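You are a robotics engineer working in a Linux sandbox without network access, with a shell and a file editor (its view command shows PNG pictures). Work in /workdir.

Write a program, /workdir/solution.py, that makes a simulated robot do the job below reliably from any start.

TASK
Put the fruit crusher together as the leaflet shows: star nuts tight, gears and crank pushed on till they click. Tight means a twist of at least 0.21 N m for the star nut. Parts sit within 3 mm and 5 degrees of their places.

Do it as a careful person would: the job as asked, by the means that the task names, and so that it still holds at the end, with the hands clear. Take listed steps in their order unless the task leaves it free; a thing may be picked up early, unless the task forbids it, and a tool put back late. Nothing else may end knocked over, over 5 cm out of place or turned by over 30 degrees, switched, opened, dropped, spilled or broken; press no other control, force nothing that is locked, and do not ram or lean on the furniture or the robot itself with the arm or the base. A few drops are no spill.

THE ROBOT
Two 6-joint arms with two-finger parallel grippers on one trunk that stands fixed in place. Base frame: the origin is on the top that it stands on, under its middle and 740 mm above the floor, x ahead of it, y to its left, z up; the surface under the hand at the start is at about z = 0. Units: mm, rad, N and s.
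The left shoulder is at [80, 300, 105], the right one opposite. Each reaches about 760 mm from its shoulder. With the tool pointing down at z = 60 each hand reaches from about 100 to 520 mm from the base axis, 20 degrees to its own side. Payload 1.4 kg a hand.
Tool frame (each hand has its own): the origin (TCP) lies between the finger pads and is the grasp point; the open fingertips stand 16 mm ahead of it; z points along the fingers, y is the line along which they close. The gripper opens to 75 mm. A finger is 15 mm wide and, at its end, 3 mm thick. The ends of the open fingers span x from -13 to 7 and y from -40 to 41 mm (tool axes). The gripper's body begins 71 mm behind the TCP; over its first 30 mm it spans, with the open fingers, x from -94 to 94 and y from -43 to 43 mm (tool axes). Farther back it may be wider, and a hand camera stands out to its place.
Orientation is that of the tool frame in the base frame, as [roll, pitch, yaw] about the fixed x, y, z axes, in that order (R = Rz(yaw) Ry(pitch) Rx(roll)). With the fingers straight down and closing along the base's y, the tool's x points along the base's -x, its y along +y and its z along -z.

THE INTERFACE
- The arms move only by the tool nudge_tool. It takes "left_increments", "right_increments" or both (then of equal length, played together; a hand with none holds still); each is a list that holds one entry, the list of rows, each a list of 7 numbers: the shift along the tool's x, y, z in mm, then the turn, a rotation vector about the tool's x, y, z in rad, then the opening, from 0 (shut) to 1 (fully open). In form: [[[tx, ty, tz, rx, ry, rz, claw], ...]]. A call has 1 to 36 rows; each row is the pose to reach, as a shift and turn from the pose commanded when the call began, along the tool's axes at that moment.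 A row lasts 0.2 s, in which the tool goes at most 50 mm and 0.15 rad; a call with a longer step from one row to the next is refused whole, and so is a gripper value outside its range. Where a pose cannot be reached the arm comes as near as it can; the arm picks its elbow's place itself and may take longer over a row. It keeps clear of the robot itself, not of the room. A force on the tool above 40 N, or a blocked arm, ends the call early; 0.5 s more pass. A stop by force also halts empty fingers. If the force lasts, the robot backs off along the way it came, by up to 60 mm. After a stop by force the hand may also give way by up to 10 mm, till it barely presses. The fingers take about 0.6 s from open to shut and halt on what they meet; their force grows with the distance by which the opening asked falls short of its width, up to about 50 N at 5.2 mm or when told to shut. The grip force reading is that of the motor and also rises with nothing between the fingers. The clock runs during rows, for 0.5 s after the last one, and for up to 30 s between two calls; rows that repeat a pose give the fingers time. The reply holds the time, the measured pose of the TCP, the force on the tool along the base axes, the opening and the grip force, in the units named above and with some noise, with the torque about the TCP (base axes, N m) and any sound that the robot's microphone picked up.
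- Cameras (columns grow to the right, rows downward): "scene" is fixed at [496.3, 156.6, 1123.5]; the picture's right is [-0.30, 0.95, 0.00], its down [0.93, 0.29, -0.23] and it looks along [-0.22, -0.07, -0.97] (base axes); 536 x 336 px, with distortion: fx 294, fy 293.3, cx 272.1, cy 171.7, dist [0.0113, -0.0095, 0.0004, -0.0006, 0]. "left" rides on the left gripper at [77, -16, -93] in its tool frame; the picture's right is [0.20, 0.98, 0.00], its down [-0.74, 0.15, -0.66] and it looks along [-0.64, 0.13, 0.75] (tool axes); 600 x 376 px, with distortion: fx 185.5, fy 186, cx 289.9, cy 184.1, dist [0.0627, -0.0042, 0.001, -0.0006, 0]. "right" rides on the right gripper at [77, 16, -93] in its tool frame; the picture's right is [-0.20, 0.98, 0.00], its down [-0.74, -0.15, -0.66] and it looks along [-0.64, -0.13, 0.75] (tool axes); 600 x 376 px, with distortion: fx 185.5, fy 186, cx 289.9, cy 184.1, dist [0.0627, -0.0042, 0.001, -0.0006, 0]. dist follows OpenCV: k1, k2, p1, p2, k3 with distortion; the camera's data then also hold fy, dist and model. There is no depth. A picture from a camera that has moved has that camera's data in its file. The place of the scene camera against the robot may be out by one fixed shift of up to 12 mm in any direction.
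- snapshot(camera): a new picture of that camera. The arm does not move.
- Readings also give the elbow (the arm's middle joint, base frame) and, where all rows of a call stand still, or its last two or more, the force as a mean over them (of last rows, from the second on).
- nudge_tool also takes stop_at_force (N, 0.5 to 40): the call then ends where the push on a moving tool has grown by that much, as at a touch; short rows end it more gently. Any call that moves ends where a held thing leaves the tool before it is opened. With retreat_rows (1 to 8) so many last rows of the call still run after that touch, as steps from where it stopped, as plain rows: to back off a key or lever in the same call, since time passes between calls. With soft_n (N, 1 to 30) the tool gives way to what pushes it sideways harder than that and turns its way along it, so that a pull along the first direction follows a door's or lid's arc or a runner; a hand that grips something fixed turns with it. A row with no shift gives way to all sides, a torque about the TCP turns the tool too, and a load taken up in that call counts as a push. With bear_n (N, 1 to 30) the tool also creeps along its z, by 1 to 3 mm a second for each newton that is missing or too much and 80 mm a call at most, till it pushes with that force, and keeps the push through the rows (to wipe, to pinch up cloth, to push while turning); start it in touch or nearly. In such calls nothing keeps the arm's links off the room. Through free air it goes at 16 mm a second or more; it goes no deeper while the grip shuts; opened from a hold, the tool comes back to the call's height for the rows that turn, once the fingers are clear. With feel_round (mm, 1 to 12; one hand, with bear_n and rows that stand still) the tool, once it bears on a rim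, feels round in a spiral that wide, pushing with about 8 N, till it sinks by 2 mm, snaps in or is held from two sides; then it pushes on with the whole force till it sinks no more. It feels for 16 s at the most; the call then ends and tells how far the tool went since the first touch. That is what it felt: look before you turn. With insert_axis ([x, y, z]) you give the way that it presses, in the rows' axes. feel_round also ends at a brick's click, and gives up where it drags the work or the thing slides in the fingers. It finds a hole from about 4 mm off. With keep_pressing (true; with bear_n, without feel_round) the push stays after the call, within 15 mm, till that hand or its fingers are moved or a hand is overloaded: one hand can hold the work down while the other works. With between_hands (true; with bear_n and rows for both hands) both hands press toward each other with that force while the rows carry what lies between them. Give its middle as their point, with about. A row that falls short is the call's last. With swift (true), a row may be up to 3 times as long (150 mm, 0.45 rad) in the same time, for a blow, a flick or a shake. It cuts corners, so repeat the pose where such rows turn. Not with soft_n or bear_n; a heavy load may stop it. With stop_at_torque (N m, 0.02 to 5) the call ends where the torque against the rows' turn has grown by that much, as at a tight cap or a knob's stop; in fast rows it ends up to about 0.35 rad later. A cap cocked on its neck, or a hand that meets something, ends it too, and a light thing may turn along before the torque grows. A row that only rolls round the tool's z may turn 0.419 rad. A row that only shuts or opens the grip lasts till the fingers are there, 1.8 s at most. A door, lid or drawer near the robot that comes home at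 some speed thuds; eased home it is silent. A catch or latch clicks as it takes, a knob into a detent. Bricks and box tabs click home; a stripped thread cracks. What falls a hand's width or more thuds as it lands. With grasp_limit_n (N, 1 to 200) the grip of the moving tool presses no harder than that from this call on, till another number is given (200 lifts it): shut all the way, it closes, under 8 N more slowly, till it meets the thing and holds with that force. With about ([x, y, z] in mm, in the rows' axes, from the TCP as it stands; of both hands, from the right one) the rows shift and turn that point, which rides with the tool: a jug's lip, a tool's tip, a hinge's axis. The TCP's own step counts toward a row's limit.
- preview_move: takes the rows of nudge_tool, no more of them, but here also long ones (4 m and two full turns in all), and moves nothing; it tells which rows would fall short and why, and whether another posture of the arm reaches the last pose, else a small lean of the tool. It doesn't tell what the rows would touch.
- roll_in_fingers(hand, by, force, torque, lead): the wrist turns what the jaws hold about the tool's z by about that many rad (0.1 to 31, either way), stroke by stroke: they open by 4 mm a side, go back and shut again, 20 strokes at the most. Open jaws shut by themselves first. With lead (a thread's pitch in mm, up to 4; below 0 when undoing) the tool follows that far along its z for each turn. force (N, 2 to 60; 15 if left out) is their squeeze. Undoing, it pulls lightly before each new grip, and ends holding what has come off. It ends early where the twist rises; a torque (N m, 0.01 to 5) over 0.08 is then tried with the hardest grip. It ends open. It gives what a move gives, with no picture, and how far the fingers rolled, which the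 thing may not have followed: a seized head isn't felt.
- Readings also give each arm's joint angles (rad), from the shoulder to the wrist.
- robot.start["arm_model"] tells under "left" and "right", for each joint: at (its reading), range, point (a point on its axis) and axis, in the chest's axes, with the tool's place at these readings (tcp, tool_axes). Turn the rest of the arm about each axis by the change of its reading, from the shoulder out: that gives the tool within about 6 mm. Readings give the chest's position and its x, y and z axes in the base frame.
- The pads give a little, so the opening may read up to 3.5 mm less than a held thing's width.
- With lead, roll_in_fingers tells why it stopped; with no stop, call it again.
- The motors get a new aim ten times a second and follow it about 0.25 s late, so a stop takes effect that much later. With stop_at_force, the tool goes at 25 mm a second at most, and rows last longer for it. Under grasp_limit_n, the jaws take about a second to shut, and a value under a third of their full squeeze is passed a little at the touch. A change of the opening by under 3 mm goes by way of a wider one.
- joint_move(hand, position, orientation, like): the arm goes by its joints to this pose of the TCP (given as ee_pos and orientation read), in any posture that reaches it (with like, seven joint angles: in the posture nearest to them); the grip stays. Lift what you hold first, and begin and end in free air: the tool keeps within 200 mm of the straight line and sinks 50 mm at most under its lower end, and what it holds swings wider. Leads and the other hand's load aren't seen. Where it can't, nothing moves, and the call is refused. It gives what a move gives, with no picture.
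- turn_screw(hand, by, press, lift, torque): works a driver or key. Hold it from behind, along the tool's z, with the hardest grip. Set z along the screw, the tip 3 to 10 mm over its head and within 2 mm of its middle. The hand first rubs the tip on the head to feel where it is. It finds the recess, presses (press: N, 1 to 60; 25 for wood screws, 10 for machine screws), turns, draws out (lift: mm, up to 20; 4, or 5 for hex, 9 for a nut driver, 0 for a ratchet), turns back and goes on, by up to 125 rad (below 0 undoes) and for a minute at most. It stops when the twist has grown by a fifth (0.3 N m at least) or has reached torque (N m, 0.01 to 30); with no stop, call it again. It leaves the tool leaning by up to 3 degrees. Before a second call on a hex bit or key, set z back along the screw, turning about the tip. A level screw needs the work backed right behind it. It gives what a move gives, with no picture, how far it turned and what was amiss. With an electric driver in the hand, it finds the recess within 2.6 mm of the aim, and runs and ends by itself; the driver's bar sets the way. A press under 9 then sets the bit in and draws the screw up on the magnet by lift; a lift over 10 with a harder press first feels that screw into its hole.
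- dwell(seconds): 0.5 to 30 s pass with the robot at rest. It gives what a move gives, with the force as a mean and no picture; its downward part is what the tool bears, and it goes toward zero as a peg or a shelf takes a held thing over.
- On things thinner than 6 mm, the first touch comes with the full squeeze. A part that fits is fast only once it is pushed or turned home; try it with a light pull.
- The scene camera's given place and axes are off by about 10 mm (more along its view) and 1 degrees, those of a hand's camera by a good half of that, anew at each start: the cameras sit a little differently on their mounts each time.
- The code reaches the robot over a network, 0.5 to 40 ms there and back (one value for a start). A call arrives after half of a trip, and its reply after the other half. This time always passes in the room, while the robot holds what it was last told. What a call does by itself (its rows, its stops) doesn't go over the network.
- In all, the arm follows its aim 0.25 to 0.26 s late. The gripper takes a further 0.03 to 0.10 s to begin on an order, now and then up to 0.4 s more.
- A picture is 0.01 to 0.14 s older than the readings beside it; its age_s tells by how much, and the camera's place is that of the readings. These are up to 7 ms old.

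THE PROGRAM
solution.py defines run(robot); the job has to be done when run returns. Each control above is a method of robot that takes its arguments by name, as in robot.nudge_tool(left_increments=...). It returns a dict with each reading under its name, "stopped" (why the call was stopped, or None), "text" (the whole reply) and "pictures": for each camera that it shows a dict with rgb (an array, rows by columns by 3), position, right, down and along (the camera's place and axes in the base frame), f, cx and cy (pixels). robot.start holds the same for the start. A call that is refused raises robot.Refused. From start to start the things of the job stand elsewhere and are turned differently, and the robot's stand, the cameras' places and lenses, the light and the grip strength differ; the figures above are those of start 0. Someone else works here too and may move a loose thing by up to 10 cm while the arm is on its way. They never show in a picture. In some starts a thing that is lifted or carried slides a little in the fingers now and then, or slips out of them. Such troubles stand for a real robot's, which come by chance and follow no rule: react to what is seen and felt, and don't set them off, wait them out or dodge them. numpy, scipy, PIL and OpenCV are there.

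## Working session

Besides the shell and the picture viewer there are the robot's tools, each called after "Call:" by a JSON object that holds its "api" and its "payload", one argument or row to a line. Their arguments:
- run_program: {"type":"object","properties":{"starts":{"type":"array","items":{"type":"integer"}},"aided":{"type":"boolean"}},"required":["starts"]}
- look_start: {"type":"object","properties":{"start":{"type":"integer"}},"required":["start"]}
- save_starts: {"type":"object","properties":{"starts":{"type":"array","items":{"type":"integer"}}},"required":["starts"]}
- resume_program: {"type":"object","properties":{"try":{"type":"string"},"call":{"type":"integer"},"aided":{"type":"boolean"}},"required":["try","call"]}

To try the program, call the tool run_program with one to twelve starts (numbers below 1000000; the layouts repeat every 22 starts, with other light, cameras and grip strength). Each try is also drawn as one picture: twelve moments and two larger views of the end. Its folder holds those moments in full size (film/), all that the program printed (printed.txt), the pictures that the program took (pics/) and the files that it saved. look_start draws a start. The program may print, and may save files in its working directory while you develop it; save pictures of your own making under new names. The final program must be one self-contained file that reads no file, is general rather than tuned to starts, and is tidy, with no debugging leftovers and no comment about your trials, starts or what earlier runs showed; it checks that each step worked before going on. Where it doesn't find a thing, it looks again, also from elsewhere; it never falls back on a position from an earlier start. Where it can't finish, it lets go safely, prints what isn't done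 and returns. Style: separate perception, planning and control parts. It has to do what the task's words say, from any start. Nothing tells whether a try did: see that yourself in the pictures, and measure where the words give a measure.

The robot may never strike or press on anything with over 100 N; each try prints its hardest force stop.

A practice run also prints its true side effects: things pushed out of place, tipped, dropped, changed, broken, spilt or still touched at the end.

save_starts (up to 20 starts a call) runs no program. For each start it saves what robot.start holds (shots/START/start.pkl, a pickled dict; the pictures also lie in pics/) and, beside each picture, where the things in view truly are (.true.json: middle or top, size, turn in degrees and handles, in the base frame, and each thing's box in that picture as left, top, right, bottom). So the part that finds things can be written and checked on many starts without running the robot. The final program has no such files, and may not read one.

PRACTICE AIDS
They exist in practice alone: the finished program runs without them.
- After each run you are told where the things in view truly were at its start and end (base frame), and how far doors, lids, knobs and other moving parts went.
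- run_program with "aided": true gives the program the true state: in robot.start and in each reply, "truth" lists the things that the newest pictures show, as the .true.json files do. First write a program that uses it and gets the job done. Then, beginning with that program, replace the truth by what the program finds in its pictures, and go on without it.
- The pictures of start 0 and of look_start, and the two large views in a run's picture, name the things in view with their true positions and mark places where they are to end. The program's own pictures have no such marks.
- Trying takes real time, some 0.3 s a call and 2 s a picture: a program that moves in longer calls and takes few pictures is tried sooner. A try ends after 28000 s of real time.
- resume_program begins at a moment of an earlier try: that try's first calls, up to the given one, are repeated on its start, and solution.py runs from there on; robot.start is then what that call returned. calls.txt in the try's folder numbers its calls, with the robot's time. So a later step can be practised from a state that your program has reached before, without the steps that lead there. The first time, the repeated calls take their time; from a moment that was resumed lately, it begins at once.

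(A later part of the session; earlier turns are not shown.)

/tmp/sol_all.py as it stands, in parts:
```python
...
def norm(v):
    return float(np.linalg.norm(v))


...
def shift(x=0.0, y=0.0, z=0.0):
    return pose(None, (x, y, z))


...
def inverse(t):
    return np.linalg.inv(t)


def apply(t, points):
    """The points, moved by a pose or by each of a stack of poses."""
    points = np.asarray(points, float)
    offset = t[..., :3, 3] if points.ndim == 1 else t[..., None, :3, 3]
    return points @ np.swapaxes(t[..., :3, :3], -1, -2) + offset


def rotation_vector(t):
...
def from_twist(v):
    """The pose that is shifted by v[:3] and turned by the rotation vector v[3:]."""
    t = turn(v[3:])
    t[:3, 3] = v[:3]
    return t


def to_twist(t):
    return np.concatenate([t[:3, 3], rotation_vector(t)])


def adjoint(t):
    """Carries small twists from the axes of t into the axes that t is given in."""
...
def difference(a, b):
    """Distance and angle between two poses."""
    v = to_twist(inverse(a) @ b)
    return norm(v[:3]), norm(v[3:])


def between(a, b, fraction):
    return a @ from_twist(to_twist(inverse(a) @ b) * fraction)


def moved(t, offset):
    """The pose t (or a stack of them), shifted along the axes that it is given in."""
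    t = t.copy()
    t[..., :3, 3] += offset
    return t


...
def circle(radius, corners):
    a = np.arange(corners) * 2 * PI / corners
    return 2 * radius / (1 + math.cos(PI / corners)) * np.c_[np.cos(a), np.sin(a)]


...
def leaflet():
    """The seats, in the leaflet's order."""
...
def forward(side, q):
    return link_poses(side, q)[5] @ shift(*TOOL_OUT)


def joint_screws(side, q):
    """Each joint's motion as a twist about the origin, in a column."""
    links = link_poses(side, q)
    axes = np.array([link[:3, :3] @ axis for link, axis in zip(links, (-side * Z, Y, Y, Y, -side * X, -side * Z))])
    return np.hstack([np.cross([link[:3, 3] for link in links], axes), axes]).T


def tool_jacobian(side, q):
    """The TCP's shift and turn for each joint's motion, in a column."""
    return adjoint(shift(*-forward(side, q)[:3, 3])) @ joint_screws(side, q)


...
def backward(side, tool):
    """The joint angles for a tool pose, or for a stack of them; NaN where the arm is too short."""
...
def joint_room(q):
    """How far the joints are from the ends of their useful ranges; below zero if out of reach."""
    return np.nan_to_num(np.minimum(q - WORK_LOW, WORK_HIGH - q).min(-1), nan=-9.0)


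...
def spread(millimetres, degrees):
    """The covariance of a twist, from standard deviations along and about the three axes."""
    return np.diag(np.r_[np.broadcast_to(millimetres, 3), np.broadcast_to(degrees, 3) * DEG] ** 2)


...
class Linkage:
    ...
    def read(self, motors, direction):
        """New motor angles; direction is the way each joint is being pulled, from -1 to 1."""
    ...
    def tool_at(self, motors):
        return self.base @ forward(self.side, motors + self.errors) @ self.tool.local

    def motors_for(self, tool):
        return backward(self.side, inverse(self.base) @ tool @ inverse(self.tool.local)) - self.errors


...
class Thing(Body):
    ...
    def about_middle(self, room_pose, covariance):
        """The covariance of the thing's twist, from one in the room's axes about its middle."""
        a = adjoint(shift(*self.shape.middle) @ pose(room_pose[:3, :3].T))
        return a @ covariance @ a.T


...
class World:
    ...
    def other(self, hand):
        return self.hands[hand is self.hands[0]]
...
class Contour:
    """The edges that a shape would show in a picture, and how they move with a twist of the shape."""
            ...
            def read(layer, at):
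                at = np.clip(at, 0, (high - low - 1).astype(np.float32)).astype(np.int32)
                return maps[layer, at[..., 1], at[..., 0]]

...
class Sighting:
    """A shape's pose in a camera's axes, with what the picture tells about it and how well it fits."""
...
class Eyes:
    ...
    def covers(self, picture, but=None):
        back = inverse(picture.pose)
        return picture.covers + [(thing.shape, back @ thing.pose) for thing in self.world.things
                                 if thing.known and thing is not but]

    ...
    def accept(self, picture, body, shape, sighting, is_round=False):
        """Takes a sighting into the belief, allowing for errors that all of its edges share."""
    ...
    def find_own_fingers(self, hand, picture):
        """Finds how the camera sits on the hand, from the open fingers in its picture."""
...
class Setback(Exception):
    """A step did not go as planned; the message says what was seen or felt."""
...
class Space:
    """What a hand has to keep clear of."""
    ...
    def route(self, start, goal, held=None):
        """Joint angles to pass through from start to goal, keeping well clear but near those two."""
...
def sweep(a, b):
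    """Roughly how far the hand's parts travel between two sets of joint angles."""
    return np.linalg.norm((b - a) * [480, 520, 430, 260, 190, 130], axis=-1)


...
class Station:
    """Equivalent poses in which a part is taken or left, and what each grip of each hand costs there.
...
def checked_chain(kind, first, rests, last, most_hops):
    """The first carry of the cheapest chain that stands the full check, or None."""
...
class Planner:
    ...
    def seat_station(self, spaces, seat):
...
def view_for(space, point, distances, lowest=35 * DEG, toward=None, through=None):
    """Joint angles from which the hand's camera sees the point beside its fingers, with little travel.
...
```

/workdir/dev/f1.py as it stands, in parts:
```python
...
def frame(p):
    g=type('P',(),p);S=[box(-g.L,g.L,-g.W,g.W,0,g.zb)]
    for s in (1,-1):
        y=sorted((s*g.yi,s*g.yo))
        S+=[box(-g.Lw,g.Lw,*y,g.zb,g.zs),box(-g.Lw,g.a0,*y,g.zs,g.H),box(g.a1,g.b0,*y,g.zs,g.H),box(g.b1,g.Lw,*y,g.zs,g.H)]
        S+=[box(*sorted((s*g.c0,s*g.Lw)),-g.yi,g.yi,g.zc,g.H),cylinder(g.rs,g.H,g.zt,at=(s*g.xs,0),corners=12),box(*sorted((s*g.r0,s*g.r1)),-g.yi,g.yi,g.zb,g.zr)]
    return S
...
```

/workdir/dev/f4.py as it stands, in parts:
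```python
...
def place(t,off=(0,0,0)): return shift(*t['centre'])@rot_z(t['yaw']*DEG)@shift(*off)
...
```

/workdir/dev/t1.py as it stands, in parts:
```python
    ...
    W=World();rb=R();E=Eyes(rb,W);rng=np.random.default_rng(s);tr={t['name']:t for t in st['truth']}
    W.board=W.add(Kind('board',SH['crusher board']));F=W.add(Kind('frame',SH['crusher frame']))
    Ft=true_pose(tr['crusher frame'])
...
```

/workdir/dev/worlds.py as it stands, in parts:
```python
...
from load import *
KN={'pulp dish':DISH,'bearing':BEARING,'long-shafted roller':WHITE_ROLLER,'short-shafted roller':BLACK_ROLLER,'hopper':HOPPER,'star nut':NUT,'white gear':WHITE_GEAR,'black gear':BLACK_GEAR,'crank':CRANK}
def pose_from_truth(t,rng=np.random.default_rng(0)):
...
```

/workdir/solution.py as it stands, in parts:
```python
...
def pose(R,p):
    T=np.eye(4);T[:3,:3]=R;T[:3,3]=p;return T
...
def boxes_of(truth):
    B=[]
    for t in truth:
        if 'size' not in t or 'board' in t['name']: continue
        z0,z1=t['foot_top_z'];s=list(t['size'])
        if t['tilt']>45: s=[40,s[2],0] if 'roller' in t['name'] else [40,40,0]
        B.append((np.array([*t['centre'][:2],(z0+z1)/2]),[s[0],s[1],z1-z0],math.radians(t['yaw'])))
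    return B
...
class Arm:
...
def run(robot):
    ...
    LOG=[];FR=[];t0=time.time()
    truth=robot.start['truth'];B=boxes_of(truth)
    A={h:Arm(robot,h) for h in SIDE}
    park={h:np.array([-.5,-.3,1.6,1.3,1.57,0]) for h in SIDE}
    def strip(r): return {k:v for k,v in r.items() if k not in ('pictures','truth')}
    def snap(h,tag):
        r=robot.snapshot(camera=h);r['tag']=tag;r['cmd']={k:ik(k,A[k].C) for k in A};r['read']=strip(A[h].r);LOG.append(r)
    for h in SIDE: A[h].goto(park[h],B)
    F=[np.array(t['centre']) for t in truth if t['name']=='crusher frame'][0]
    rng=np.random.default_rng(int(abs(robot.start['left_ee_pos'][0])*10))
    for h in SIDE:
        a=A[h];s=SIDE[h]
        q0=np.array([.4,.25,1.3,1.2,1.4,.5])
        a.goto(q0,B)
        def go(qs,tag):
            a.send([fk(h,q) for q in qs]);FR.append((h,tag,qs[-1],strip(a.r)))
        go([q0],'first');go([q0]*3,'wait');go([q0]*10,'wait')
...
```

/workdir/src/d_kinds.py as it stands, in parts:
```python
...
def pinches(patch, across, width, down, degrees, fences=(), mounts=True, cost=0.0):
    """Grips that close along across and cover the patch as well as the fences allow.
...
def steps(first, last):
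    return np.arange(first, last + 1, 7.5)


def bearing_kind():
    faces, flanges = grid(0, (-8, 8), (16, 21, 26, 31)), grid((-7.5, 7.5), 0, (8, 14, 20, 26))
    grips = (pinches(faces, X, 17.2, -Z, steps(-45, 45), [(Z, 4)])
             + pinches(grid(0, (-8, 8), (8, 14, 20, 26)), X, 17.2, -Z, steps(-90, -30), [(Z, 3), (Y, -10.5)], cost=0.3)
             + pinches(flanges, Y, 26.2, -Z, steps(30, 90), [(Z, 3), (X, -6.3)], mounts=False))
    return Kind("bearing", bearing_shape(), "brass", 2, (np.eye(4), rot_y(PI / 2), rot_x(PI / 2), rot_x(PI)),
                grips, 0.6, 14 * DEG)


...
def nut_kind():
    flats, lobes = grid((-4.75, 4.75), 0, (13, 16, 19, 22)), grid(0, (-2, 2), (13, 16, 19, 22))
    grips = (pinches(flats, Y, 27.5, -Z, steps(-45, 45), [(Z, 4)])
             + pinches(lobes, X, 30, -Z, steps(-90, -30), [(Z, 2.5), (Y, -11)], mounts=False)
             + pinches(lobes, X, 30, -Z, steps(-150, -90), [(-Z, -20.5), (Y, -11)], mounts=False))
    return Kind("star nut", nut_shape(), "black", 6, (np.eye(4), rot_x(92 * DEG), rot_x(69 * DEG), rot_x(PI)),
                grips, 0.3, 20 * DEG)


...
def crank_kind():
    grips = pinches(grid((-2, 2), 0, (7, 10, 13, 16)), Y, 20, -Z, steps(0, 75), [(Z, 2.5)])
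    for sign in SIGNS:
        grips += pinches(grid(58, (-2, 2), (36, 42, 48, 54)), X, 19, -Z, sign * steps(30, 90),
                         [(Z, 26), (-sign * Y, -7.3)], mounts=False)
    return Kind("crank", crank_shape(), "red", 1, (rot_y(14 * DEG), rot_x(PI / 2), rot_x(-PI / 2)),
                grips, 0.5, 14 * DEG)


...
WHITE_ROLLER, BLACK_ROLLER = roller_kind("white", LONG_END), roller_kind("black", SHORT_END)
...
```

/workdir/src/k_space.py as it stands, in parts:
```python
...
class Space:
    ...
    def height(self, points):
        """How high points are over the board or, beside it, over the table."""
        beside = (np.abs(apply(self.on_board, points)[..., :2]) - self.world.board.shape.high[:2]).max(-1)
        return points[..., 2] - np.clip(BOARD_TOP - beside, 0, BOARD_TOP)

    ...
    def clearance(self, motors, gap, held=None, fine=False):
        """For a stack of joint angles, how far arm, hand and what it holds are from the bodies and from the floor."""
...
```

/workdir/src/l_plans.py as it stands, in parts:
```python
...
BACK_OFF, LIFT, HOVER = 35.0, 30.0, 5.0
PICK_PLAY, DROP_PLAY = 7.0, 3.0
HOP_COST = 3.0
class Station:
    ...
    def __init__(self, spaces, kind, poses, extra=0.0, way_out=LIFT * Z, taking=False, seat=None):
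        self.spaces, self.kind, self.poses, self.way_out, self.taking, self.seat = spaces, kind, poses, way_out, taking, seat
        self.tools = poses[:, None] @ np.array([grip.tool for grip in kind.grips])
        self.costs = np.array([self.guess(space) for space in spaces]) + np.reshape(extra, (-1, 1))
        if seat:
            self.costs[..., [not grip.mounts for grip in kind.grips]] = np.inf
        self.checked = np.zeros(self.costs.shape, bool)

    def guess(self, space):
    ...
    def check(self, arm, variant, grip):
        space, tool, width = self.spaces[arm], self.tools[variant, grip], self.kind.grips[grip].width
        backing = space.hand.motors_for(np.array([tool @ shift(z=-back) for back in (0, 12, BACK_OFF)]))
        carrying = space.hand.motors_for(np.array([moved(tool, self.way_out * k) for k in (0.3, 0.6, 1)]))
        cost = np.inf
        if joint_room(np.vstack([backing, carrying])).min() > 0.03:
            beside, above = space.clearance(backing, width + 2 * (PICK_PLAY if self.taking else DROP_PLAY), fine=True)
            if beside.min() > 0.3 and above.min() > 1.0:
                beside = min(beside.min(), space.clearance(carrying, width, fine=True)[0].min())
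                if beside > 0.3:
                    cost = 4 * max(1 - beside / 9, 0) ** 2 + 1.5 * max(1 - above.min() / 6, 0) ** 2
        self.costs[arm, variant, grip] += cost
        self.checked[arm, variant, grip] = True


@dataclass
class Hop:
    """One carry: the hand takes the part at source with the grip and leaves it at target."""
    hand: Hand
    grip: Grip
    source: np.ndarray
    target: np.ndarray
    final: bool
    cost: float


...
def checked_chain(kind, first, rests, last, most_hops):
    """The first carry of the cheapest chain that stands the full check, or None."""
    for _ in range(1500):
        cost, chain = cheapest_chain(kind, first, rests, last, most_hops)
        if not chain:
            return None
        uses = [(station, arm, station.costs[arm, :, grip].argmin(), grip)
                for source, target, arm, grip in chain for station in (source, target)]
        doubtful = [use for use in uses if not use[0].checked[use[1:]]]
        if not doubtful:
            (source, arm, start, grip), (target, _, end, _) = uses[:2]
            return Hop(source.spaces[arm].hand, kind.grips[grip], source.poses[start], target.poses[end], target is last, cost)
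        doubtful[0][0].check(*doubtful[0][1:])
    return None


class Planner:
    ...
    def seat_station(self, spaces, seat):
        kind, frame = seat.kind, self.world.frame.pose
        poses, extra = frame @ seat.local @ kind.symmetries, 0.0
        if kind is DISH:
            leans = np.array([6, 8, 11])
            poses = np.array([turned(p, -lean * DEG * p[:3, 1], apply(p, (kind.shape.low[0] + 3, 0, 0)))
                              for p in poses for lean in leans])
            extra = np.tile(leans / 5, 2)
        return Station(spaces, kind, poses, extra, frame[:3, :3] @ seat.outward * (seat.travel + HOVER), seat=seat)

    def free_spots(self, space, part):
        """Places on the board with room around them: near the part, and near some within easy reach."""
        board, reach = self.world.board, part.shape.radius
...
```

```bash
cd /workdir; python - <<'E'
def sub(f,a,b):
    s=open(f).read();assert a in s,(f,a);open(f,'w').write(s.replace(a,b))
f='src/d_kinds.py'
sub(f,'''             + pinches(flanges, Y, 26.2, -Z, steps(30, 90), [(Z, 3), (X, -6.3)], mounts=False))''','''             + pinches(flanges + 6 * Z, Y, 26.2, -Z, steps(-30, 30), [(Z, 5)], mounts=False)
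             + pinches(flanges, Y, 26.2, -Z, steps(30, 90), [(Z, 3), (X, -6.3)], mounts=False))''')
sub(f,"Y, 20, -Z, steps(0, 75), [(Z, 2.5)])","Y, 20, -Z, steps(-75, 0), [(Z, 2.5)])")
sub(f,'''    grips = (pinches(flats, Y, 27.5, -Z, steps(-45, 45), [(Z, 4)])
''','''    grips = (pinches(flats, Y, 27.5, -Z, steps(-45, 45), [(Z, 4)])
             + pinches(flats, Y, 27.5, -Z, range(-45, 46, 15), [(Z, 14.5)])
''')
f='src/k_space.py'
sub(f,'''        """How high points are over the board or, beside it, over the table."""''','''        """How far points are from the board and the table."""''')
sub(f,"        return points[..., 2] - np.clip(BOARD_TOP - beside, 0, BOARD_TOP)","        return np.minimum(points[..., 2], np.maximum(beside, points[..., 2] - BOARD_TOP))")
f='src/l_plans.py'
sub(f,"PICK_PLAY, DROP_PLAY = 7.0, 3.0","PICK_PLAYS, DROP_PLAYS = (8.0, 4.0), (3.5, 2.0)")
s=open(f).read()
old=s[s.index("        cost = np.inf\n        if joint_room"):s.index("@dataclass\nclass Hop")]
sub(f,old,'''        best = np.inf, 0.0
        if joint_room(np.vstack([backing, carrying])).min() > 0.03:
            for extra, play in enumerate(PICK_PLAYS if self.taking else DROP_PLAYS):
                if extra < best[0]:
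                    beside, above = map(np.min, space.clearance(backing, min(width + 2 * play, FULL_GAP), fine=True))
                    if beside > 0.3 and above > 1.0:
                        best = min(best, (extra + crowding(beside) + 1.5 * max(1 - above / 6, 0) ** 2, play))
        if best[0] < np.inf:
            best = best[0] + crowding(space.clearance(carrying, width, fine=True)[0].min()) / 2, best[1]
        self.costs[arm, variant, grip] += best[0]
        self.plays[arm, variant, grip] = best[1]


def crowding(clearance):
    return 4 * max(1 - clearance / 8, 0) ** 2 if clearance > 0.3 else np.inf


''')
sub(f,"        self.checked = np.zeros(self.costs.shape, bool)\n","        self.plays = {}\n")
sub(f,"if not use[0].checked[use[1:]]]","if use[1:] not in use[0].plays]")
sub(f,'''            return Hop(source.spaces[arm].hand, kind.grips[grip], source.poses[start], target.poses[end], target is last, cost)''','''            return Hop(source.spaces[arm].hand, kind.grips[grip], source.poses[start], target.poses[end],
                       source.plays[arm, start, grip], target.plays[arm, end, grip], target is last, cost)''')
sub(f,'''    target: np.ndarray
    final''','''    target: np.ndarray
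    pick_play: float
    drop_play: float
    final''')
sub(f,'''            extra = np.tile(leans / 5, 2)
''','''            extra = np.tile(leans / 5, 2)
        elif kind in (WHITE_ROLLER, BLACK_ROLLER):
            drops = np.array([0, 5, 9])
            poses, extra = np.vstack([moved(poses, drop * Z) for drop in drops]), np.repeat(drops / 4, len(poses))
''')
E
cd dev; export OMP_NUM_THREADS=1 OPENBLAS_NUM_THREADS=1; (timeout 550 python p1.py 0 1 2 3 4 5 6 7 8 9 > /tmp/a.txt &  timeout 550 python p1.py 10 11 12 13 14 15 16 17 18 19 > /tmp/b.txt; wait); cat /tmp/a.txt /tmp/b.txt | sed -E 's/\[0\.[0-9]\]//g'
```

```text
0 dish:r7.0(30,31) bear:r6.0(30,30) bear:FAIL bear:r5.4(8,8) bear:FAIL roll:l4.0(0,10) roll:l8.1(15,33)[2.2] hopp:r3.8(22,22) nut:l6.0(15,15) nut:l4.8(23,23) gear:l4.9(24,40) gear:l5.2(37,52) cran:l5.6(38,38)
1 dish:r6.8(16,16) bear:r5.3(15,15) bear:r7.4(30,30) bear:r5.0(8,8) bear:l5.5(23,23) roll:l4.2(15,15) roll:l8.1(15,33)[1.9] hopp:r3.8(24,24) nut:l3.8(15,15) nut:l8.7(23,23) gear:l4.0(9,54) gear:l10.0(20,45)l5.1(30,60) cran:l4.9(38,38)
2 dish:r6.9(30,31) bear:FAIL bear:r9.5(0,0)l5.5(38,38) bear:r5.5(23,23) bear:r9.7(0,0)l5.0(15,15)[1.6] roll:l3.9(0,10) roll:l8.2(15,33)[1.7] hopp:l4.2(35,35) nut:l3.5(23,23) nut:l4.0(15,15) gear:l4.3(45,45) gear:l5.5(13,47) cran:l9.1(14,14)l4.9(38,38)[1.0]
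3 dish:r6.9(30,31) bear:r6.9(30,30) bear:r5.7(38,38) bear:FAIL bear:l5.6(8,8) roll:l3.9(0,10) roll:l8.1(15,33)[1.7] hopp:r3.7(22,22) nut:l3.6(15,15) nut:l15.7(38,40)l8.8(40,43)l4.1(23,23)[3.3] gear:l5.6(23,68) gear:l5.3(38,52) cran:FAIL
4 dish:r6.8(16,16) bear:r5.4(15,15) bear:r7.2(15,15) bear:r5.0(8,8) bear:r10.5(15,15)r5.0(8,8)[2.1] roll:l4.2(15,15) roll:l8.1(15,33)[2.2] hopp:r3.8(24,24) nut:l3.9(15,15) nut:l8.6(23,23) gear:l6.1(34,41) gear:l5.1(30,60) cran:l8.8(7,7)l4.9(38,38)
5 dish:r7.0(30,31) bear:r9.9(23,23)[1.2] bear:r5.4(23,23) bear:r5.1(15,15) bear:r5.1(15,15) roll:l4.0(0,10) roll:l8.1(15,33)[1.6] hopp:r3.7(22,22) nut:l3.6(15,15) nut:l4.1(23,23) gear:l4.9(25,40) gear:l5.4(27,52) cran:l8.8(14,14)l5.1(38,38)[1.0]
6 dish:r6.9(30,31) bear:r10.3(38,38)l5.5(23,23)[1.1] bear:l9.8(8,8)l4.9(8,8)[1.3] bear:FAIL bear:r5.5(23,23) roll:l3.9(0,10) roll:l8.2(15,33)[1.5] hopp:r4.1(34,34) nut:l3.6(23,23) nut:FAIL gear:l4.3(45,45) cran:l4.9(38,38)
7 dish:r7.2(30,31) bear:r5.8(23,23) bear:r5.4(23,23) bear:r9.6(23,23)r5.0(15,15)[1.5] bear:l5.5(23,23) roll:l4.0(0,10) roll:l8.1(15,33)[1.6] hopp:r3.7(22,22) nut:l3.6(15,15) nut:l4.1(23,23) gear:l4.7(30,61) gear:l5.6(45,52) cran:l5.8(16,60)
8 dish:r7.2(30,31) bear:r7.0(23,23) bear:l14.6(8,8)l5.1(8,8)[1.6] bear:r5.7(15,15) bear:r5.1(15,15) roll:l4.0(0,10) roll:l8.1(15,33)[1.5] hopp:r3.8(24,24) nut:l3.5(15,15) nut:l4.1(23,23) gear:l5.1(45,47) gear:l5.4(30,60) cran:l5.9(31,45)
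9 dish:r6.9(30,31) bear:r7.6(30,30) bear:l5.0(8,8) bear:FAIL bear:r5.2(15,15) roll:l3.9(0,10) roll:l8.1(15,33)[1.3] hopp:r3.8(24,24) nut:l3.5(15,15) nut:l4.1(23,23) gear:l4.3(38,54) gear:l5.4(37,40) cran:l10.9(9,68)
10 dish:r6.8(16,16) bear:r5.4(15,15) bear:r9.5(0,0)r5.2(15,15)[2.1] bear:r5.1(8,8) bear:r5.9(38,38) roll:l4.2(15,15) roll:l8.1(15,33)[2.5] hopp:r3.8(24,24) nut:l3.8(15,15) nut:l10.7(23,23)[1.3] gear:l6.1(32,41) gear:l5.2(30,60) cran:l5.3(24,52)
11 dish:r6.9(30,31) bear:r10.6(0,0)l6.8(30,30)[1.0] bear:FAIL bear:r5.5(23,23) bear:r5.5(23,23) roll:l3.9(0,10) roll:l8.2(15,33)[2.1] hopp:r4.1(34,34) nut:l6.9(15,15) nut:l4.0(15,15) gear:l4.8(28,33) gear:l5.4(38,52) cran:l8.6(7,7)l4.9(38,38)
12 dish:r7.4(16,16) bear:r5.9(23,23) bear:r9.6(15,15)r5.4(23,23)[1.5] bear:r5.0(15,15) bear:l10.8(8,8)l5.4(23,23)[2.4] roll:l4.0(0,10) roll:l8.1(15,33)[2.2] hopp:r3.8(24,24) nut:l3.5(15,15) nut:l4.4(23,23) gear:l5.6(23,68) gear:l5.3(38,52) cran:l5.9(31,45)
13 dish:r6.9(30,31) bear:r10.9(8,10)l5.1(7,8)[2.5] bear:l5.6(38,38) bear:r5.5(23,23) bear:l13.0(30,30)l5.2(15,15)[1.1] roll:l3.9(0,10) roll:l8.2(15,33)[1.6] hopp:r3.8(24,24) nut:l3.6(23,23) nut:l4.0(15,15) gear:l4.3(45,45) gear:l5.4(38,52) cran:l4.9(38,38)
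14 dish:r6.9(30,31) bear:r10.9(23,23)l6.0(30,30) bear:l6.2(8,8) bear:r13.8(30,46)r5.4(23,23) bear:r6.9(15,15) roll:l3.9(0,10) roll:l8.2(15,33)[1.5] hopp:r3.9(24,24) nut:l3.5(23,23) nut:l3.9(15,15) gear:l4.3(45,45) gear:l5.4(38,52) cran:l10.9(30,54)l5.9(31,45)
15 dish:r7.0(30,31) bear:r10.9(8,8)l5.1(15,15)[1.5] bear:r5.4(23,23) bear:r5.4(15,15) bear:l10.9(8,8)l5.4(23,23)[1.9] roll:l4.0(0,10) roll:l8.1(15,33)[2.1] hopp:r3.7(22,22) nut:l3.5(15,15) nut:l4.1(23,23) gear:l4.2(37,54) gear:l5.3(38,52) cran:l11.2(30,47)l4.9(38,38)
16 dish:r6.7(16,16) bear:r5.4(15,15) bear:r8.7(8,8) bear:FAIL bear:r5.0(8,8) roll:l4.2(15,15) roll:l8.1(15,33)[1.9] hopp:r4.1(35,35) nut:l4.5(23,23) nut:l8.6(23,23) gear:l4.1(38,54) gear:l5.7(35,52) cran:l4.9(38,38)
17 dish:l6.9(30,31) bear:r5.9(23,23) bear:l5.3(15,15) bear:r5.1(15,15) bear:r12.0(38,52)r5.0(15,15) roll:l4.0(0,10) roll:l8.1(15,33)[1.6] hopp:r3.8(22,22) nut:l3.6(15,15) gear:l5.0(34,40) gear:l5.4(30,60) cran:l8.5(7,7)l4.9(38,38)
18 dish:r6.9(30,31) bear:r9.8(15,15)l5.4(23,23) bear:l5.6(38,38) bear:r5.5(23,23) bear:r5.5(23,23) roll:l3.9(0,10) roll:l8.2(15,33)[1.4] hopp:r3.8(24,24) nut:FAIL nut:l15.6(38,40)l8.7(40,43)l4.0(15,15)[2.3] gear:l4.3(45,45) gear:l5.4(38,52) cran:l6.7(9,68)
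19 dish:l6.9(30,31) bear:r7.1(23,23) bear:r5.5(38,38) bear:r5.0(15,15) bear:FAIL roll:l4.0(0,10) roll:l8.1(15,33)[1.6] hopp:r3.9(19,19) nut:l3.6(15,15) nut:l4.1(23,23) gear:l4.2(38,54) gear:l5.3(38,52) cran:l7.6(9,68)
```

```bash
cd /workdir; df -h . | tail -1; cat > src/m_arms.py <<'E'
# ======================================================================
# Control I: moving the soft arms
# ======================================================================

STIFFNESS = np.array([80, 80, 80, 10, 10, 10]) * 1e3
FRICTION_LAG = np.array([4.5, 12, 9, 7, 7.5, 6.5]) * 1e-3
OWN_DROOP = np.array([0, -2.5, 0, 0, 0, 0]) * 1e-3
PARKED = np.array([-0.5, -0.3, 1.6, 1.3, PI / 2, 0])


def motor_angles(reply, hand):
    """The joint readings, refined by the finer reading of the tool's place."""
    angles = np.array(reply[hand.name + "_joint angles"])[[0, 1, 3, 4, 5, 6]]
    jacobian = tool_jacobian(hand.side, angles)[:3]
    miss = np.array(reply[hand.name + "_ee_pos"]) - forward(hand.side, angles)[:3, 3]
    return angles + jacobian.T @ np.linalg.solve(jacobian @ jacobian.T + 1e5 * np.eye(3), miss)


class Arm:
    """Commands one arm. The aim is what its joints are told; they trail it by their friction and their load."""

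    def __init__(self, robot, hand, on_reply):
        self.robot, self.hand, self.on_reply = robot, hand, on_reply
        self.direction, self.droop, self.opening = np.zeros(6), OWN_DROOP.copy(), 1.0
        self.read(robot.start)
        self.aim, self.aim_is_sure = hand.motors, False

    def read(self, reply):
        self.hand.read(motor_angles(reply, self.hand), self.direction)
        self.hand.gap = reply[self.hand.name + "_finger_gap"]

    def make_aim_sure(self):
        """After a stop the robot sets the aim by itself; this sets it to a known one. Needs free air."""
        if not self.aim_is_sure:
            aim = self.hand.motors
            tool = forward(self.hand.side, aim)
            self.on_reply(self.robot.joint_move(
                hand=self.hand.name, position=tool[:3, 3].tolist(),
                orientation=Rotation.from_matrix(tool[:3, :3]).as_euler("xyz").tolist()))
            self.aim, self.aim_is_sure = aim, True

    def play(self, aims, **options):
        """Runs through the aims, a row for each; returns the last reply."""
        rows, last = [], self.aim
        for aim in aims:
            distance, angle = difference(forward(self.hand.side, last), forward(self.hand.side, aim))
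            count = int(max(distance / 44, angle / 0.13)) + 1
            rows += list(np.linspace(last, aim, count + 1)[1:])
            last = aim
        while rows:
            twists = [to_twist(t) for t in inverse(forward(self.hand.side, self.aim)) @ forward(self.hand.side, rows[:36])]
            twists = list(itertools.takewhile(lambda twist: norm(twist[3:]) < 2.2, twists))
            increments = [[[*twist.tolist(), self.opening] for twist in twists]]
            reply = self.robot.nudge_tool(**{self.hand.name + "_increments": increments}, **options)
            self.on_reply(reply)
            self.aim, rows = rows[len(twists) - 1], rows[len(twists):]
            if reply["stopped"] or "out of reach" in reply["text"] or "bear_n" in options:
                self.aim, self.aim_is_sure = self.hand.motors, False
                break
        return reply

    def give(self, motors, force, point, torque=(0, 0, 0)):
        """How far the aim must lie beyond the joints for the hand to press with a force at a point, and a torque."""
        wrench = np.r_[force, np.cross(point, force) + torque]
        return wrench @ adjoint(self.hand.base) @ joint_screws(self.hand.side, motors + self.hand.errors) / STIFFNESS

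    def unloaded(self, motors):
        """The aim at which the joints rest at these angles with no pull on them."""
        held = self.hand.held
        if not held:
            return motors + self.droop
        middle = apply(self.hand.tool_at(motors) @ held.local, held.shape.middle)
        return motors + self.droop + self.give(motors, held.kind.weight * Z, middle)

    def lead(self, path):
        """The aims that draw the joints along the path against their friction."""
        aims, last = [], self.hand.motors.copy()
        for motors in path:
            moving = np.abs(motors - last) > 0.002
            self.direction = np.where(moving, np.sign(motors - last), self.direction)
            last = np.where(moving, motors, last)
            aims.append(self.unloaded(motors) + FRICTION_LAG * self.direction)
        return aims

    def glide(self, path):
        """Follows the path through free air."""
        aims = self.lead(path)
        if self.play(aims + aims[-1:])["stopped"]:
            raise Setback(f"the {self.hand.name} arm was stopped on its way")

    def travel(self, stops):
        """Goes through the stops by its joints, easing into the last."""
        self.make_aim_sure()
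        path, last = [], self.hand.motors
        for stop in stops:
            path += list(np.linspace(last, stop, int(sweep(last, stop) / (40 if self.hand.held else 55)) + 2)[1:])
            last = stop
        before = path[-2] if len(path) > 1 else self.hand.motors
        self.glide(path[:-1] + [before + share * (last - before) for share in (0.7, 0.92, 1.0)])

    def straight(self, tool, step):
        """Joint angles along the straight line from where the tool is to this pose."""
        start = self.hand.tool.pose
        distance, angle = difference(start, tool)
        count = int(max(distance / step, angle / 0.08)) + 1
        path = self.hand.motors_for(np.array([between(start, tool, (k + 1) / count) for k in range(count)]))
        if not ((path > JOINT_LOW + 0.01) & (path < JOINT_HIGH - 0.01)).all():
            raise Setback(f"the {self.hand.name} arm cannot reach that far")
        return path

    def line(self, tool, step=10.0):
        self.glide(self.straight(tool, step))

    def settle(self, tool, tolerance=1.2, tries=4, point=(0, 0, 10)):
        """Corrects until the point, given in the tool's axes, is within the tolerance; returns how far off it is."""
        for attempt in range(tries + 1):
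            miss = norm(apply(tool, point) - apply(self.hand.tool.pose, point))
            if attempt == tries or (miss < tolerance and difference(tool, self.hand.tool.pose)[1] < 0.7 * DEG):
                return miss
            wanted = self.straight(tool, np.inf)[-1]
            error = wanted - self.hand.motors
            moving, onward = np.abs(error) > 0.0018, np.sign(error) == self.direction
            self.direction = np.where(moving, np.sign(error), self.direction)
            aim = np.where(onward, self.aim + error, self.unloaded(wanted) + FRICTION_LAG * self.direction)
            self.play([np.where(moving, aim, self.aim)] * 2)

    def set_gap(self, gap):
        self.opening = float(np.clip(gap / FULL_GAP, 0, 1))
        self.play([self.aim] * 2)
E
cat > src/n_handling.py <<'E'
# ======================================================================
# Control II: looking, taking, carrying and putting down
# ======================================================================

GOOD_FIT = 0.45


class Handler:
    def __init__(self, robot):
        self.robot, self.world = robot, World()
        self.arms = {hand: Arm(robot, hand, self.read) for hand in self.world.hands}
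        self.eyes, self.planner = Eyes(robot, self.world), Planner(self.world)

    def read(self, reply):
        for arm in self.arms.values():
            arm.read(reply)

    def go(self, hand, motors):
        self.arms[hand].travel(Space(self.world, hand).route(hand.motors, motors, hand.held))

    def park(self, hand):
        if sweep(hand.motors, PARKED) > 60:
            self.go(hand, PARKED)

    def look(self, hand, *things):
        """Takes a picture and learns from it where the frame and the things are; returns those that were seen."""
        picture, seen = self.eyes.picture(hand), []
        for thing in (self.world.frame, *things):
            sighting = self.eyes.sight(picture, thing)
            if sighting.score > GOOD_FIT and sighting.length > 40:
                self.eyes.accept(picture, thing, thing.shape, sighting, thing.kind.round)
                seen.append(thing)
        return seen

    def take(self, hop, part):
        """Grips the part and lifts it; returns the pose in which it is to be left."""
        hand, arm = hop.hand, self.arms[hop.hand]
        hold = inverse(part.pose) @ hop.source @ hop.grip.tool
        self.park(self.world.other(hand))
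        stops = Space(self.world, hand).route(hand.motors, hand.motors_for(part.pose @ hold @ shift(z=-BACK_OFF)))
        arm.opening = min((hop.grip.width + 2 * hop.pick_play) / FULL_GAP, 1.0)
        arm.travel(stops)
        if part not in self.look(hand, part):
            raise Setback(f"the {part.kind.name} is not where it was")
        arm.line(part.pose @ hold @ shift(z=-12))
        self.look(hand, part)
        arm.line(part.pose @ hold, 5)
        arm.settle(part.pose @ hold)
        arm.set_gap(0)
        if abs(hand.gap + 1.5 - hop.grip.width) > 4:
            raise Setback(f"the fingers closed to {hand.gap:.0f} mm on the {part.kind.name}")
        x, _, z, _, pitch, _ = to_twist(inverse(hand.tool.pose) @ part.pose @ hold)
        local = shift(x, 0, z) @ rot_y(pitch) @ inverse(hold)
        to_part = adjoint(inverse(local))
        part.put(hand.tool, hand.tool.pose @ local, to_part @ spread((1.2, 0.4, 1.2), (1.2, 2.5, 1.2)) @ to_part.T)
        hand.held = part
        arm.line(moved(hand.tool.pose, LIFT * Z))
        if part not in self.look(hand, part):
            raise Setback(f"the {part.kind.name} is not in the hand")
        return hop.target @ hop.grip.tool @ inverse(hold)

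    def let_go(self, hand, play, covariance):
        """Opens the fingers a little and draws them back."""
        part, arm = hand.held, self.arms[hand]
        part.put(None, part.pose, part.about_middle(part.pose, covariance))
        hand.held = None
        arm.set_gap(hand.gap + 2 + 2 * play)
        arm.line(hand.tool.pose @ shift(z=-BACK_OFF), 8)
E
cat > dev/harness.py <<'E'


# ---------------------------------------------------------------- development harness
import pickle, time, traceback, os
np.set_printoptions(precision=1, suppress=True, linewidth=200)
LOGF = None
def log(*a):
    global LOGF
    if LOGF is None: LOGF = open('log.txt', 'w')
    print(f'{CLOCK[0]:6.1f}', *a, file=LOGF, flush=True)
CLOCK = [0.0]; COUNT = {'calls': 0, 'pics': 0}; TRUTH = [None]
class Spy:
    def __init__(s, robot): s.robot = robot; s.start = robot.start; s.Refused = robot.Refused; s.f = open('replies.pkl', 'wb'); pickle.dump(('start', {}, robot.start), s.f); s.last = robot.start
    def __getattr__(s, name):
        def call(**kw):
            r = getattr(s.robot, name)(**kw); COUNT['calls'] += 1
            if name == 'snapshot': COUNT['pics'] += 1; TRUTH[0] = r.get('truth')
            else: s.last = r
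            CLOCK[0] = r.get('clock', CLOCK[0])
            keep = dict(r)
            if 'pictures' in r: keep['pictures'] = {k: dict(p, rgb=cv2.imencode('.png', p['rgb'], [cv2.IMWRITE_PNG_COMPRESSION, 1])[1]) for k, p in r['pictures'].items()}
            pickle.dump((name, kw, keep), s.f); s.f.flush()
            odd = [l for l in r['text'].split('\n') if not l.startswith(('clock', 'left', 'right', 'chest', 'taken'))]
            if odd or r['stopped']: log(f"   #{COUNT['calls']} {name}:", r['stopped'], *odd)
            return r
        return call
def tw(a, b): return to_twist(inverse(a) @ b) * [1, 1, 1, 1 / DEG, 1 / DEG, 1 / DEG]
def overlay(picture, shape, placed, covers, name, text):
    c = Contour(picture, shape, placed, covers, 1200)
    mid = c.pixels.mean(0) if len(c.pixels) else picture.size / 2
    half = int(np.clip(1.25 * np.abs(c.pixels - mid).max() if len(c.pixels) else 200, 30, 200)); sc = 160 / half
    M = np.array([[sc, 0, 160 - sc * mid[0]], [0, sc, 160 - sc * mid[1]]])
    im = cv2.warpAffine(((picture.image / 255).clip(0, 1) ** .65 * 255).astype(np.uint8)[:, :, ::-1].copy(), M, (320, 320), flags=cv2.INTER_CUBIC)
    for p in c.pixels @ M[:, :2].T + M[:, 2]: cv2.circle(im, (int(p[0] + .5), int(p[1] + .5)), 0, (255, 255, 0), -1)
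    cv2.putText(im, text, (3, 14), 0, .45, (0, 255, 255), 1); os.makedirs('ov', exist_ok=True); cv2.imwrite(f'ov/{name}.jpg', im)
_sight = Eyes.sight
def sight(self, picture, thing, *a, **k):
    exp = inverse(picture.pose) @ thing.pose; s = _sight(self, picture, thing, *a, **k)
    if s.length > 0:
        n = thing.kind.name.split()[-1]; m = shift(*thing.shape.middle); d = picture.pose @ s.placed @ m; e = picture.pose @ exp @ m
        log(f"   p{COUNT['pics']} {n} e{s.edges:.2f} t{s.tint:.2f} sh{s.share:.2f} len{s.length:.0f} d", d[:3, 3] - e[:3, 3], rotation_vector(d @ inverse(e)) / DEG)
        overlay(picture, thing.shape, s.placed, self.covers(picture, thing), f"{COUNT['pics']:03d}_{n}", f"p{COUNT['pics']} {n} {s.edges:.2f} {s.tint:.2f}")
    return s
Eyes.sight = sight
KN = {'pulp dish': DISH, 'bearing': BEARING, 'long-shafted roller': WHITE_ROLLER, 'short-shafted roller': BLACK_ROLLER, 'hopper': HOPPER, 'star nut': NUT, 'white gear': WHITE_GEAR, 'black gear': BLACK_GEAR, 'crank': CRANK}
def pose_from_truth(t):
    n = t['name']; k = KN[n]; c = t['centre']; yaw = t['yaw'] * DEG; tilt = t['tilt']; R = rot_z(yaw)
    if 'roller' in n: R = R @ rot_x(-PI / 2)
    elif n in ('pulp dish', 'hopper'): R = R @ rot_z(-PI / 2)
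    elif n == 'crank': R = R @ (rot_y(14 * DEG) if tilt < 45 else rot_x(PI / 2))
    elif n == 'bearing' and tilt > 45: R = R @ (rot_y(PI / 2) if t['foot_top_z'][1] - t['foot_top_z'][0] < 21 else rot_x(PI / 2))
    elif n == 'star nut': R = R @ rot_x(tilt * DEG) @ rot_z(.19)
    elif 'gear' in n: R = rot_y(tilt * DEG * (1 if c[0] > 330 else -1)) @ R
    return moved(R, np.array(c) - apply(R, k.shape.middle))
def truth_near(thing):
    c = [t for t in TRUTH[0] or [] if KN.get(t['name']) is thing.kind]
    if not c: return None
    t = min(c, key=lambda t: norm(t['centre'] - thing.middle)); f = [x['centre'] for x in TRUTH[0] if x['name'] == 'crusher frame']
    return (np.array(t['centre']) - (f[0] if f else 0) + ([0, 0, 58] if f else 0), t['yaw'], t['tilt'])
def aided_start(H, truth):
    W = H.world; tr = {t['name']: t for t in truth}; F = tr['crusher frame']['centre']
    W.board.put(None, shift(*tr['crusher board']['centre'][:2], 12), spread((2, 2, .01), (.01, .01, .2))); W.frame.put(None, shift(F[0], F[1], 12), spread((.3, .3, .05), (.03, .03, .1)))
    parts = []
    for t in truth:
        if t['name'] in KN:
            p = W.add(KN[t['name']]); T = pose_from_truth(t); flat = t['tilt'] in (0, 90, 180)
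            p.put(None, T, p.about_middle(T, spread((1.5, 1.5, .3 if flat else 1.5), (.3, .3, 3) if flat else 4))); parts.append(p)
    for hand in W.hands:
        H.park(W.other(hand)); pic = H.eyes.picture(hand); log('fingers', H.eyes.find_own_fingers(hand, pic).score)
        for toward in ((-.3, hand.side, 1.2), (-1, .2 * hand.side, 1.5), (.2, .5 * hand.side, 1.5)):
            q = view_for(Space(W, hand), apply(W.frame.pose, (0, 0, 70)), (200, 260), toward=toward, through=W.frame)
            H.go(hand, q); H.look(hand)
    return parts
def guarded(main):
    def run(robot):
        t0 = time.process_time()
        try: main(Spy(robot))
        except Exception: print(traceback.format_exc()[-900:]); log(traceback.format_exc())
        print(f"clock {CLOCK[0]:.0f} cpu {time.process_time() - t0:.0f}", COUNT)
    return run
E
cat > dev/build.py <<'E'
# python dev/build.py [experiment.py]  -> solution.py
import glob,sys
s='\n\n'.join(open(f).read().strip('\n')+'\n' for f in sorted(glob.glob('/workdir/src/[a-y]_*.py')))
if len(sys.argv)>1: s+=open('/workdir/dev/harness.py').read()+open(sys.argv[1]).read()
open('/workdir/solution.py','w').write(s)
E
cat > dev/mock.py <<'E'
# crash test: perfect arms, perception bypassed.  python dev/mock.py 13
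import sys,pickle,json,os,numpy as np
G={'__name__':'sol'};sys.modules['sol']=type(sys)('sol');G=sys.modules['sol'].__dict__
exec(compile(open('/workdir/solution.py').read(),'/workdir/solution.py','exec'),G);globals().update({k:v for k,v in G.items() if not k.startswith('__')})
WORLD=[None];_init=World.__init__
def init(s): _init(s);WORLD[0]=s
World.__init__=init
G['fit_shape']=lambda picture,shape,expected,*a,**k: Sighting(expected,np.diag([10,10,10,1e4,1e4,1e4.__float__()]),np.zeros(6),.8,.8,.8,200.)
G['overlay']=lambda *a:None
class Mock:
    class Refused(Exception): pass
    def __init__(s,n):
        s.start=pickle.load(open(f'/workdir/shots/{n}/start.pkl','rb'));s.start['truth']=json.load(open(f'/workdir/shots/{n}/pics/000_scene.true.json'))['things']
        s.C={h:pose(Rotation.from_euler('xyz',s.start[h+'_orientation']).as_matrix(),s.start[h+'_ee_pos']) for h in SIDES};s.t=0;s.gap={h:75. for h in SIDES};s.op={h:1. for h in SIDES}
    def read(s):
        r={k:v for k,v in s.start.items() if k!='pictures'};r.update(stopped=None,text='clock',clock=s.t)
        for h in SIDES:
            r[h+'_ee_pos']=s.C[h][:3,3].tolist();r[h+'_joint angles']=np.insert(backward(SIDES[h],s.C[h]),2,0).tolist();r[h+'_finger_gap']=s.gap[h]
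        return r
    def joint_move(s,hand,position,orientation): s.C[hand]=pose(Rotation.from_euler('xyz',orientation).as_matrix(),position);s.t+=1;return s.read()
    def dwell(s,seconds): s.t+=seconds;return s.read()
    def snapshot(s,camera): return {'pictures':{camera:s.start['pictures'][camera]},'text':'taken','stopped':None}
    def nudge_tool(s,**kw):
        for h in SIDES:
            if h+'_increments' not in kw: continue
            rows=kw[h+'_increments'][0];assert len(rows)<=36;P=np.eye(4)
            for r in rows:
                D=from_twist(np.array(r[:6]));d,a=difference(P,D);assert d<=50 and a<=.15 and 0<=r[6]<=1,'step';P=D
                q=backward(SIDES[h],s.C[h]@D);assert ((q>JOINT_LOW)&(q<JOINT_HIGH)).all(),('reach',q)
            s.C[h]=s.C[h]@P;s.t+=.2*len(rows)+.5
            if r[6]>0: s.gap[h]=75*r[6]
            elif s.op[h]>0:
                hand=[x for x in WORLD[0].hands if x.name==h][0];T=hand.tool.pose
                c=[(difference(T,t.pose@S@g.tool),g.width) for t in WORLD[0].things if t.known and t.kind.grips and norm(t.middle-T[:3,3])<130 for S in t.kind.symmetries for g in t.kind.grips]
                s.gap[h]=max(min(c,key=lambda x:x[0][0]+50*x[0][1])[1]-1.5,0) if c else 0
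            s.op[h]=r[6]
        return s.read()
os.makedirs('/tmp/mock',exist_ok=True);os.chdir('/tmp/mock')
for n in sys.argv[1:]: G['run'](Mock(int(n)))
E
cat > dev/x1.py <<'E'
def main(robot):
    H = Handler(robot); W = H.world; parts = aided_start(H, robot.start['truth'])
    for i, seat in enumerate(leaflet()[:5]):
        cands = [p for p in parts if p.kind is seat.kind]; hops = []
        for p in cands:
            try:
                sp = [Space(W, h, [p], False) for h in W.hands]
                hop = checked_chain(p.kind, Station(sp, p.kind, p.pose @ p.kind.symmetries, taking=True), [], H.planner.seat_station(sp, seat), 1)
                if hop: hops.append((hop.cost, id(p), hop, p))
            except Setback: pass
        if not hops: log('skip', i); continue
        _, _, hop, part = min(hops); parts.remove(part); hand = hop.hand; arm = H.arms[hand]
        log('==', i, seat.name, hand.name, part.middle, 'grip', hop.grip.tool[:3, 2], hop.grip.tool[:3, 3])
        F0 = W.frame.pose
        goal = inverse(F0) @ H.take(hop, part); log('gap', hand.gap, 'inhand', tw(inverse(hop.grip.tool), part.local), truth_near(part))
        at = lambda h: W.frame.pose @ moved(goal, seat.outward * h) @ inverse(part.local)
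        off = lambda: (inverse(W.frame.pose) @ part.pose)[:3, 3] - goal[:3, 3]
        H.go(hand, hand.motors_for(at(seat.travel + 20))); H.look(hand, part); log('hover', off(), truth_near(part))
        tip = part.local[:3, 3]
        arm.line(at(seat.travel + 4), 6); H.look(hand, part); log('near', off(), truth_near(part))
        for k in range(3):
            m = arm.settle(at(seat.travel + 3), .6, 1, tip); log('settle', off(), (arm.aim - hand.motors) * 1e3)
            if m < .6: break
        H.look(hand, part); log('looked', off(), truth_near(part), (arm.aim - hand.motors) * 1e3)
        if seat.kind is BEARING:
            arm.line(at(seat.travel - 8), 2); log('pushed', off(), robot.last[hand.name + '_wrist_force'])
            if off()[2] > seat.travel - 3:
                H.look(hand, part); log('blocked', off())
                r = arm.play([arm.aim] * 3, bear_n=6, feel_round=3, insert_axis=(hand.tool.pose[:3, :3].T @ -Z).tolist()); log('felt', off(), r[hand.name + '_wrist_force'])
                arm.play([arm.aim] * 2); log('null', off(), robot.last[hand.name + '_wrist_force']); H.look(hand, part); log('looked', off(), truth_near(part))
            if off()[2] < seat.travel - 3:
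                arm.line(at(-4), 5); log('down', off(), robot.last[hand.name + '_wrist_force'])
        else:
            arm.line(at(20), 12); H.look(hand, part); arm.line(at(0), 5); log('down', off(), robot.last[hand.name + '_wrist_force'])
        H.look(hand, part); log('end', off(), truth_near(part))
        H.let_go(hand, hop.drop_play, spread(2, 3))
        if seat.kind is DISH: part.put(None, W.frame.pose @ seat.local, spread((3, 3, .3), (.3, .3, 2)))
        H.look(hand, part); log('after', tw(W.frame.pose @ seat.local, part.pose), truth_near(part))
    for h in W.hands: H.park(h)
run = guarded(main)
E
export OMP_NUM_THREADS=1 OPENBLAS_NUM_THREADS=1; python dev/build.py dev/x1.py; python dev/mock.py 13; tail -30 /tmp/mock/log.txt
```

```text
/dev/vda        252G  1.9G   80G   3% /
Traceback (most recent call last):
  File "/workdir/solution.py", line 1798, in run
    try: main(Spy(robot))
         ~~~~^^^^^^^^^^^^
  File "/workdir/solution.py", line 1816, in main
    goal = inverse(F0) @ H.take(hop, part); log('gap', hand.gap, 'inhand', tw(inverse(hop.grip.tool), part.local), truth_near(part))
                         ~~~~~~^^^^^^^^^^^
  File "/workdir/solution.py", line 1693, in take
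    stops = Space(self.world, hand).route(hand.motors, hand.motors_for(part.pose @ hold @ shift(z=-BACK_OFF)))
  File "/workdir/solution.py", line 1319, in route
    raise Setback(f"no free way for the {hand.name} arm")
sol.Setback: no free way for the left arm

clock 69 cpu 2 {'calls': 47, 'pics': 17}
  52.8 near [  3.    1.3 109.3] None
  53.7 settle [-0.1  0.8 98.9] [-0.  0. -0.  0. -0. -0.]
  54.6 settle [  2.   -0.6 109.2] [-0.  0. -0.  0. -0. -0.]
  55.5 settle [-0.1  0.8 98.9] [-0.  0. -0.  0. -0. -0.]
  55.5    p14 frame e0.80 t0.80 sh0.80 len200 d [0. 0. 0.] [ 0.  0. -0.]
  55.5    p14 dish e0.80 t0.80 sh0.80 len200 d [0. 0. 0.] [ 0.  0. -0.]
  55.5 looked [-0.1  0.8 98.9] None [-0.  0. -0.  0. -0. -0.]
  57.6    p15 frame e0.80 t0.80 sh0.80 len200 d [0. 0. 0.] [ 0.  0. -0.]
  57.6    p15 dish e0.80 t0.80 sh0.80 len200 d [0. 0. 0.] [ 0. -0.  0.]
  59.5 down [ 0.   2.8 -2.3] [0.0, -0.1, 0.4]
  59.5    p16 frame e0.80 t0.80 sh0.80 len200 d [0. 0. 0.] [0. 0. 0.]
  59.5    p16 dish e0.80 t0.80 sh0.80 len200 d [0. 0. 0.] [ 0. -0. -0.]
  59.5 end [ 0.   2.8 -2.3] None
  62.1    p17 frame e0.80 t0.80 sh0.80 len200 d [0. 0. 0.] [-0.  0. -0.]
  62.1    p17 dish e0.80 t0.80 sh0.80 len200 d [0. 0. 0.] [0. 0. 0.]
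  62.1 after [0. 0. 0. 0. 0. 0.] None
  62.1 == 1 bearing left [429. -53.  29.] grip [ 0.   0.5 -0.9] [ 0.  -4.3 21. ]
  69.4 Traceback (most recent call last):
  File "/workdir/solution.py", line 1798, in run
    try: main(Spy(robot))
         ~~~~^^^^^^^^^^^^
  File "/workdir/solution.py", line 1816, in main
    goal = inverse(F0) @ H.take(hop, part); log('gap', hand.gap, 'inhand', tw(inverse(hop.grip.tool), part.local), truth_near(part))
                         ~~~~~~^^^^^^^^^^^
  File "/workdir/solution.py", line 1693, in take
    stops = Space(self.world, hand).route(hand.motors, hand.motors_for(part.pose @ hold @ shift(z=-BACK_OFF)))
  File "/workdir/solution.py", line 1319, in route
    raise Setback(f"no free way for the {hand.name} arm")
sol.Setback: no free way for the left arm
```

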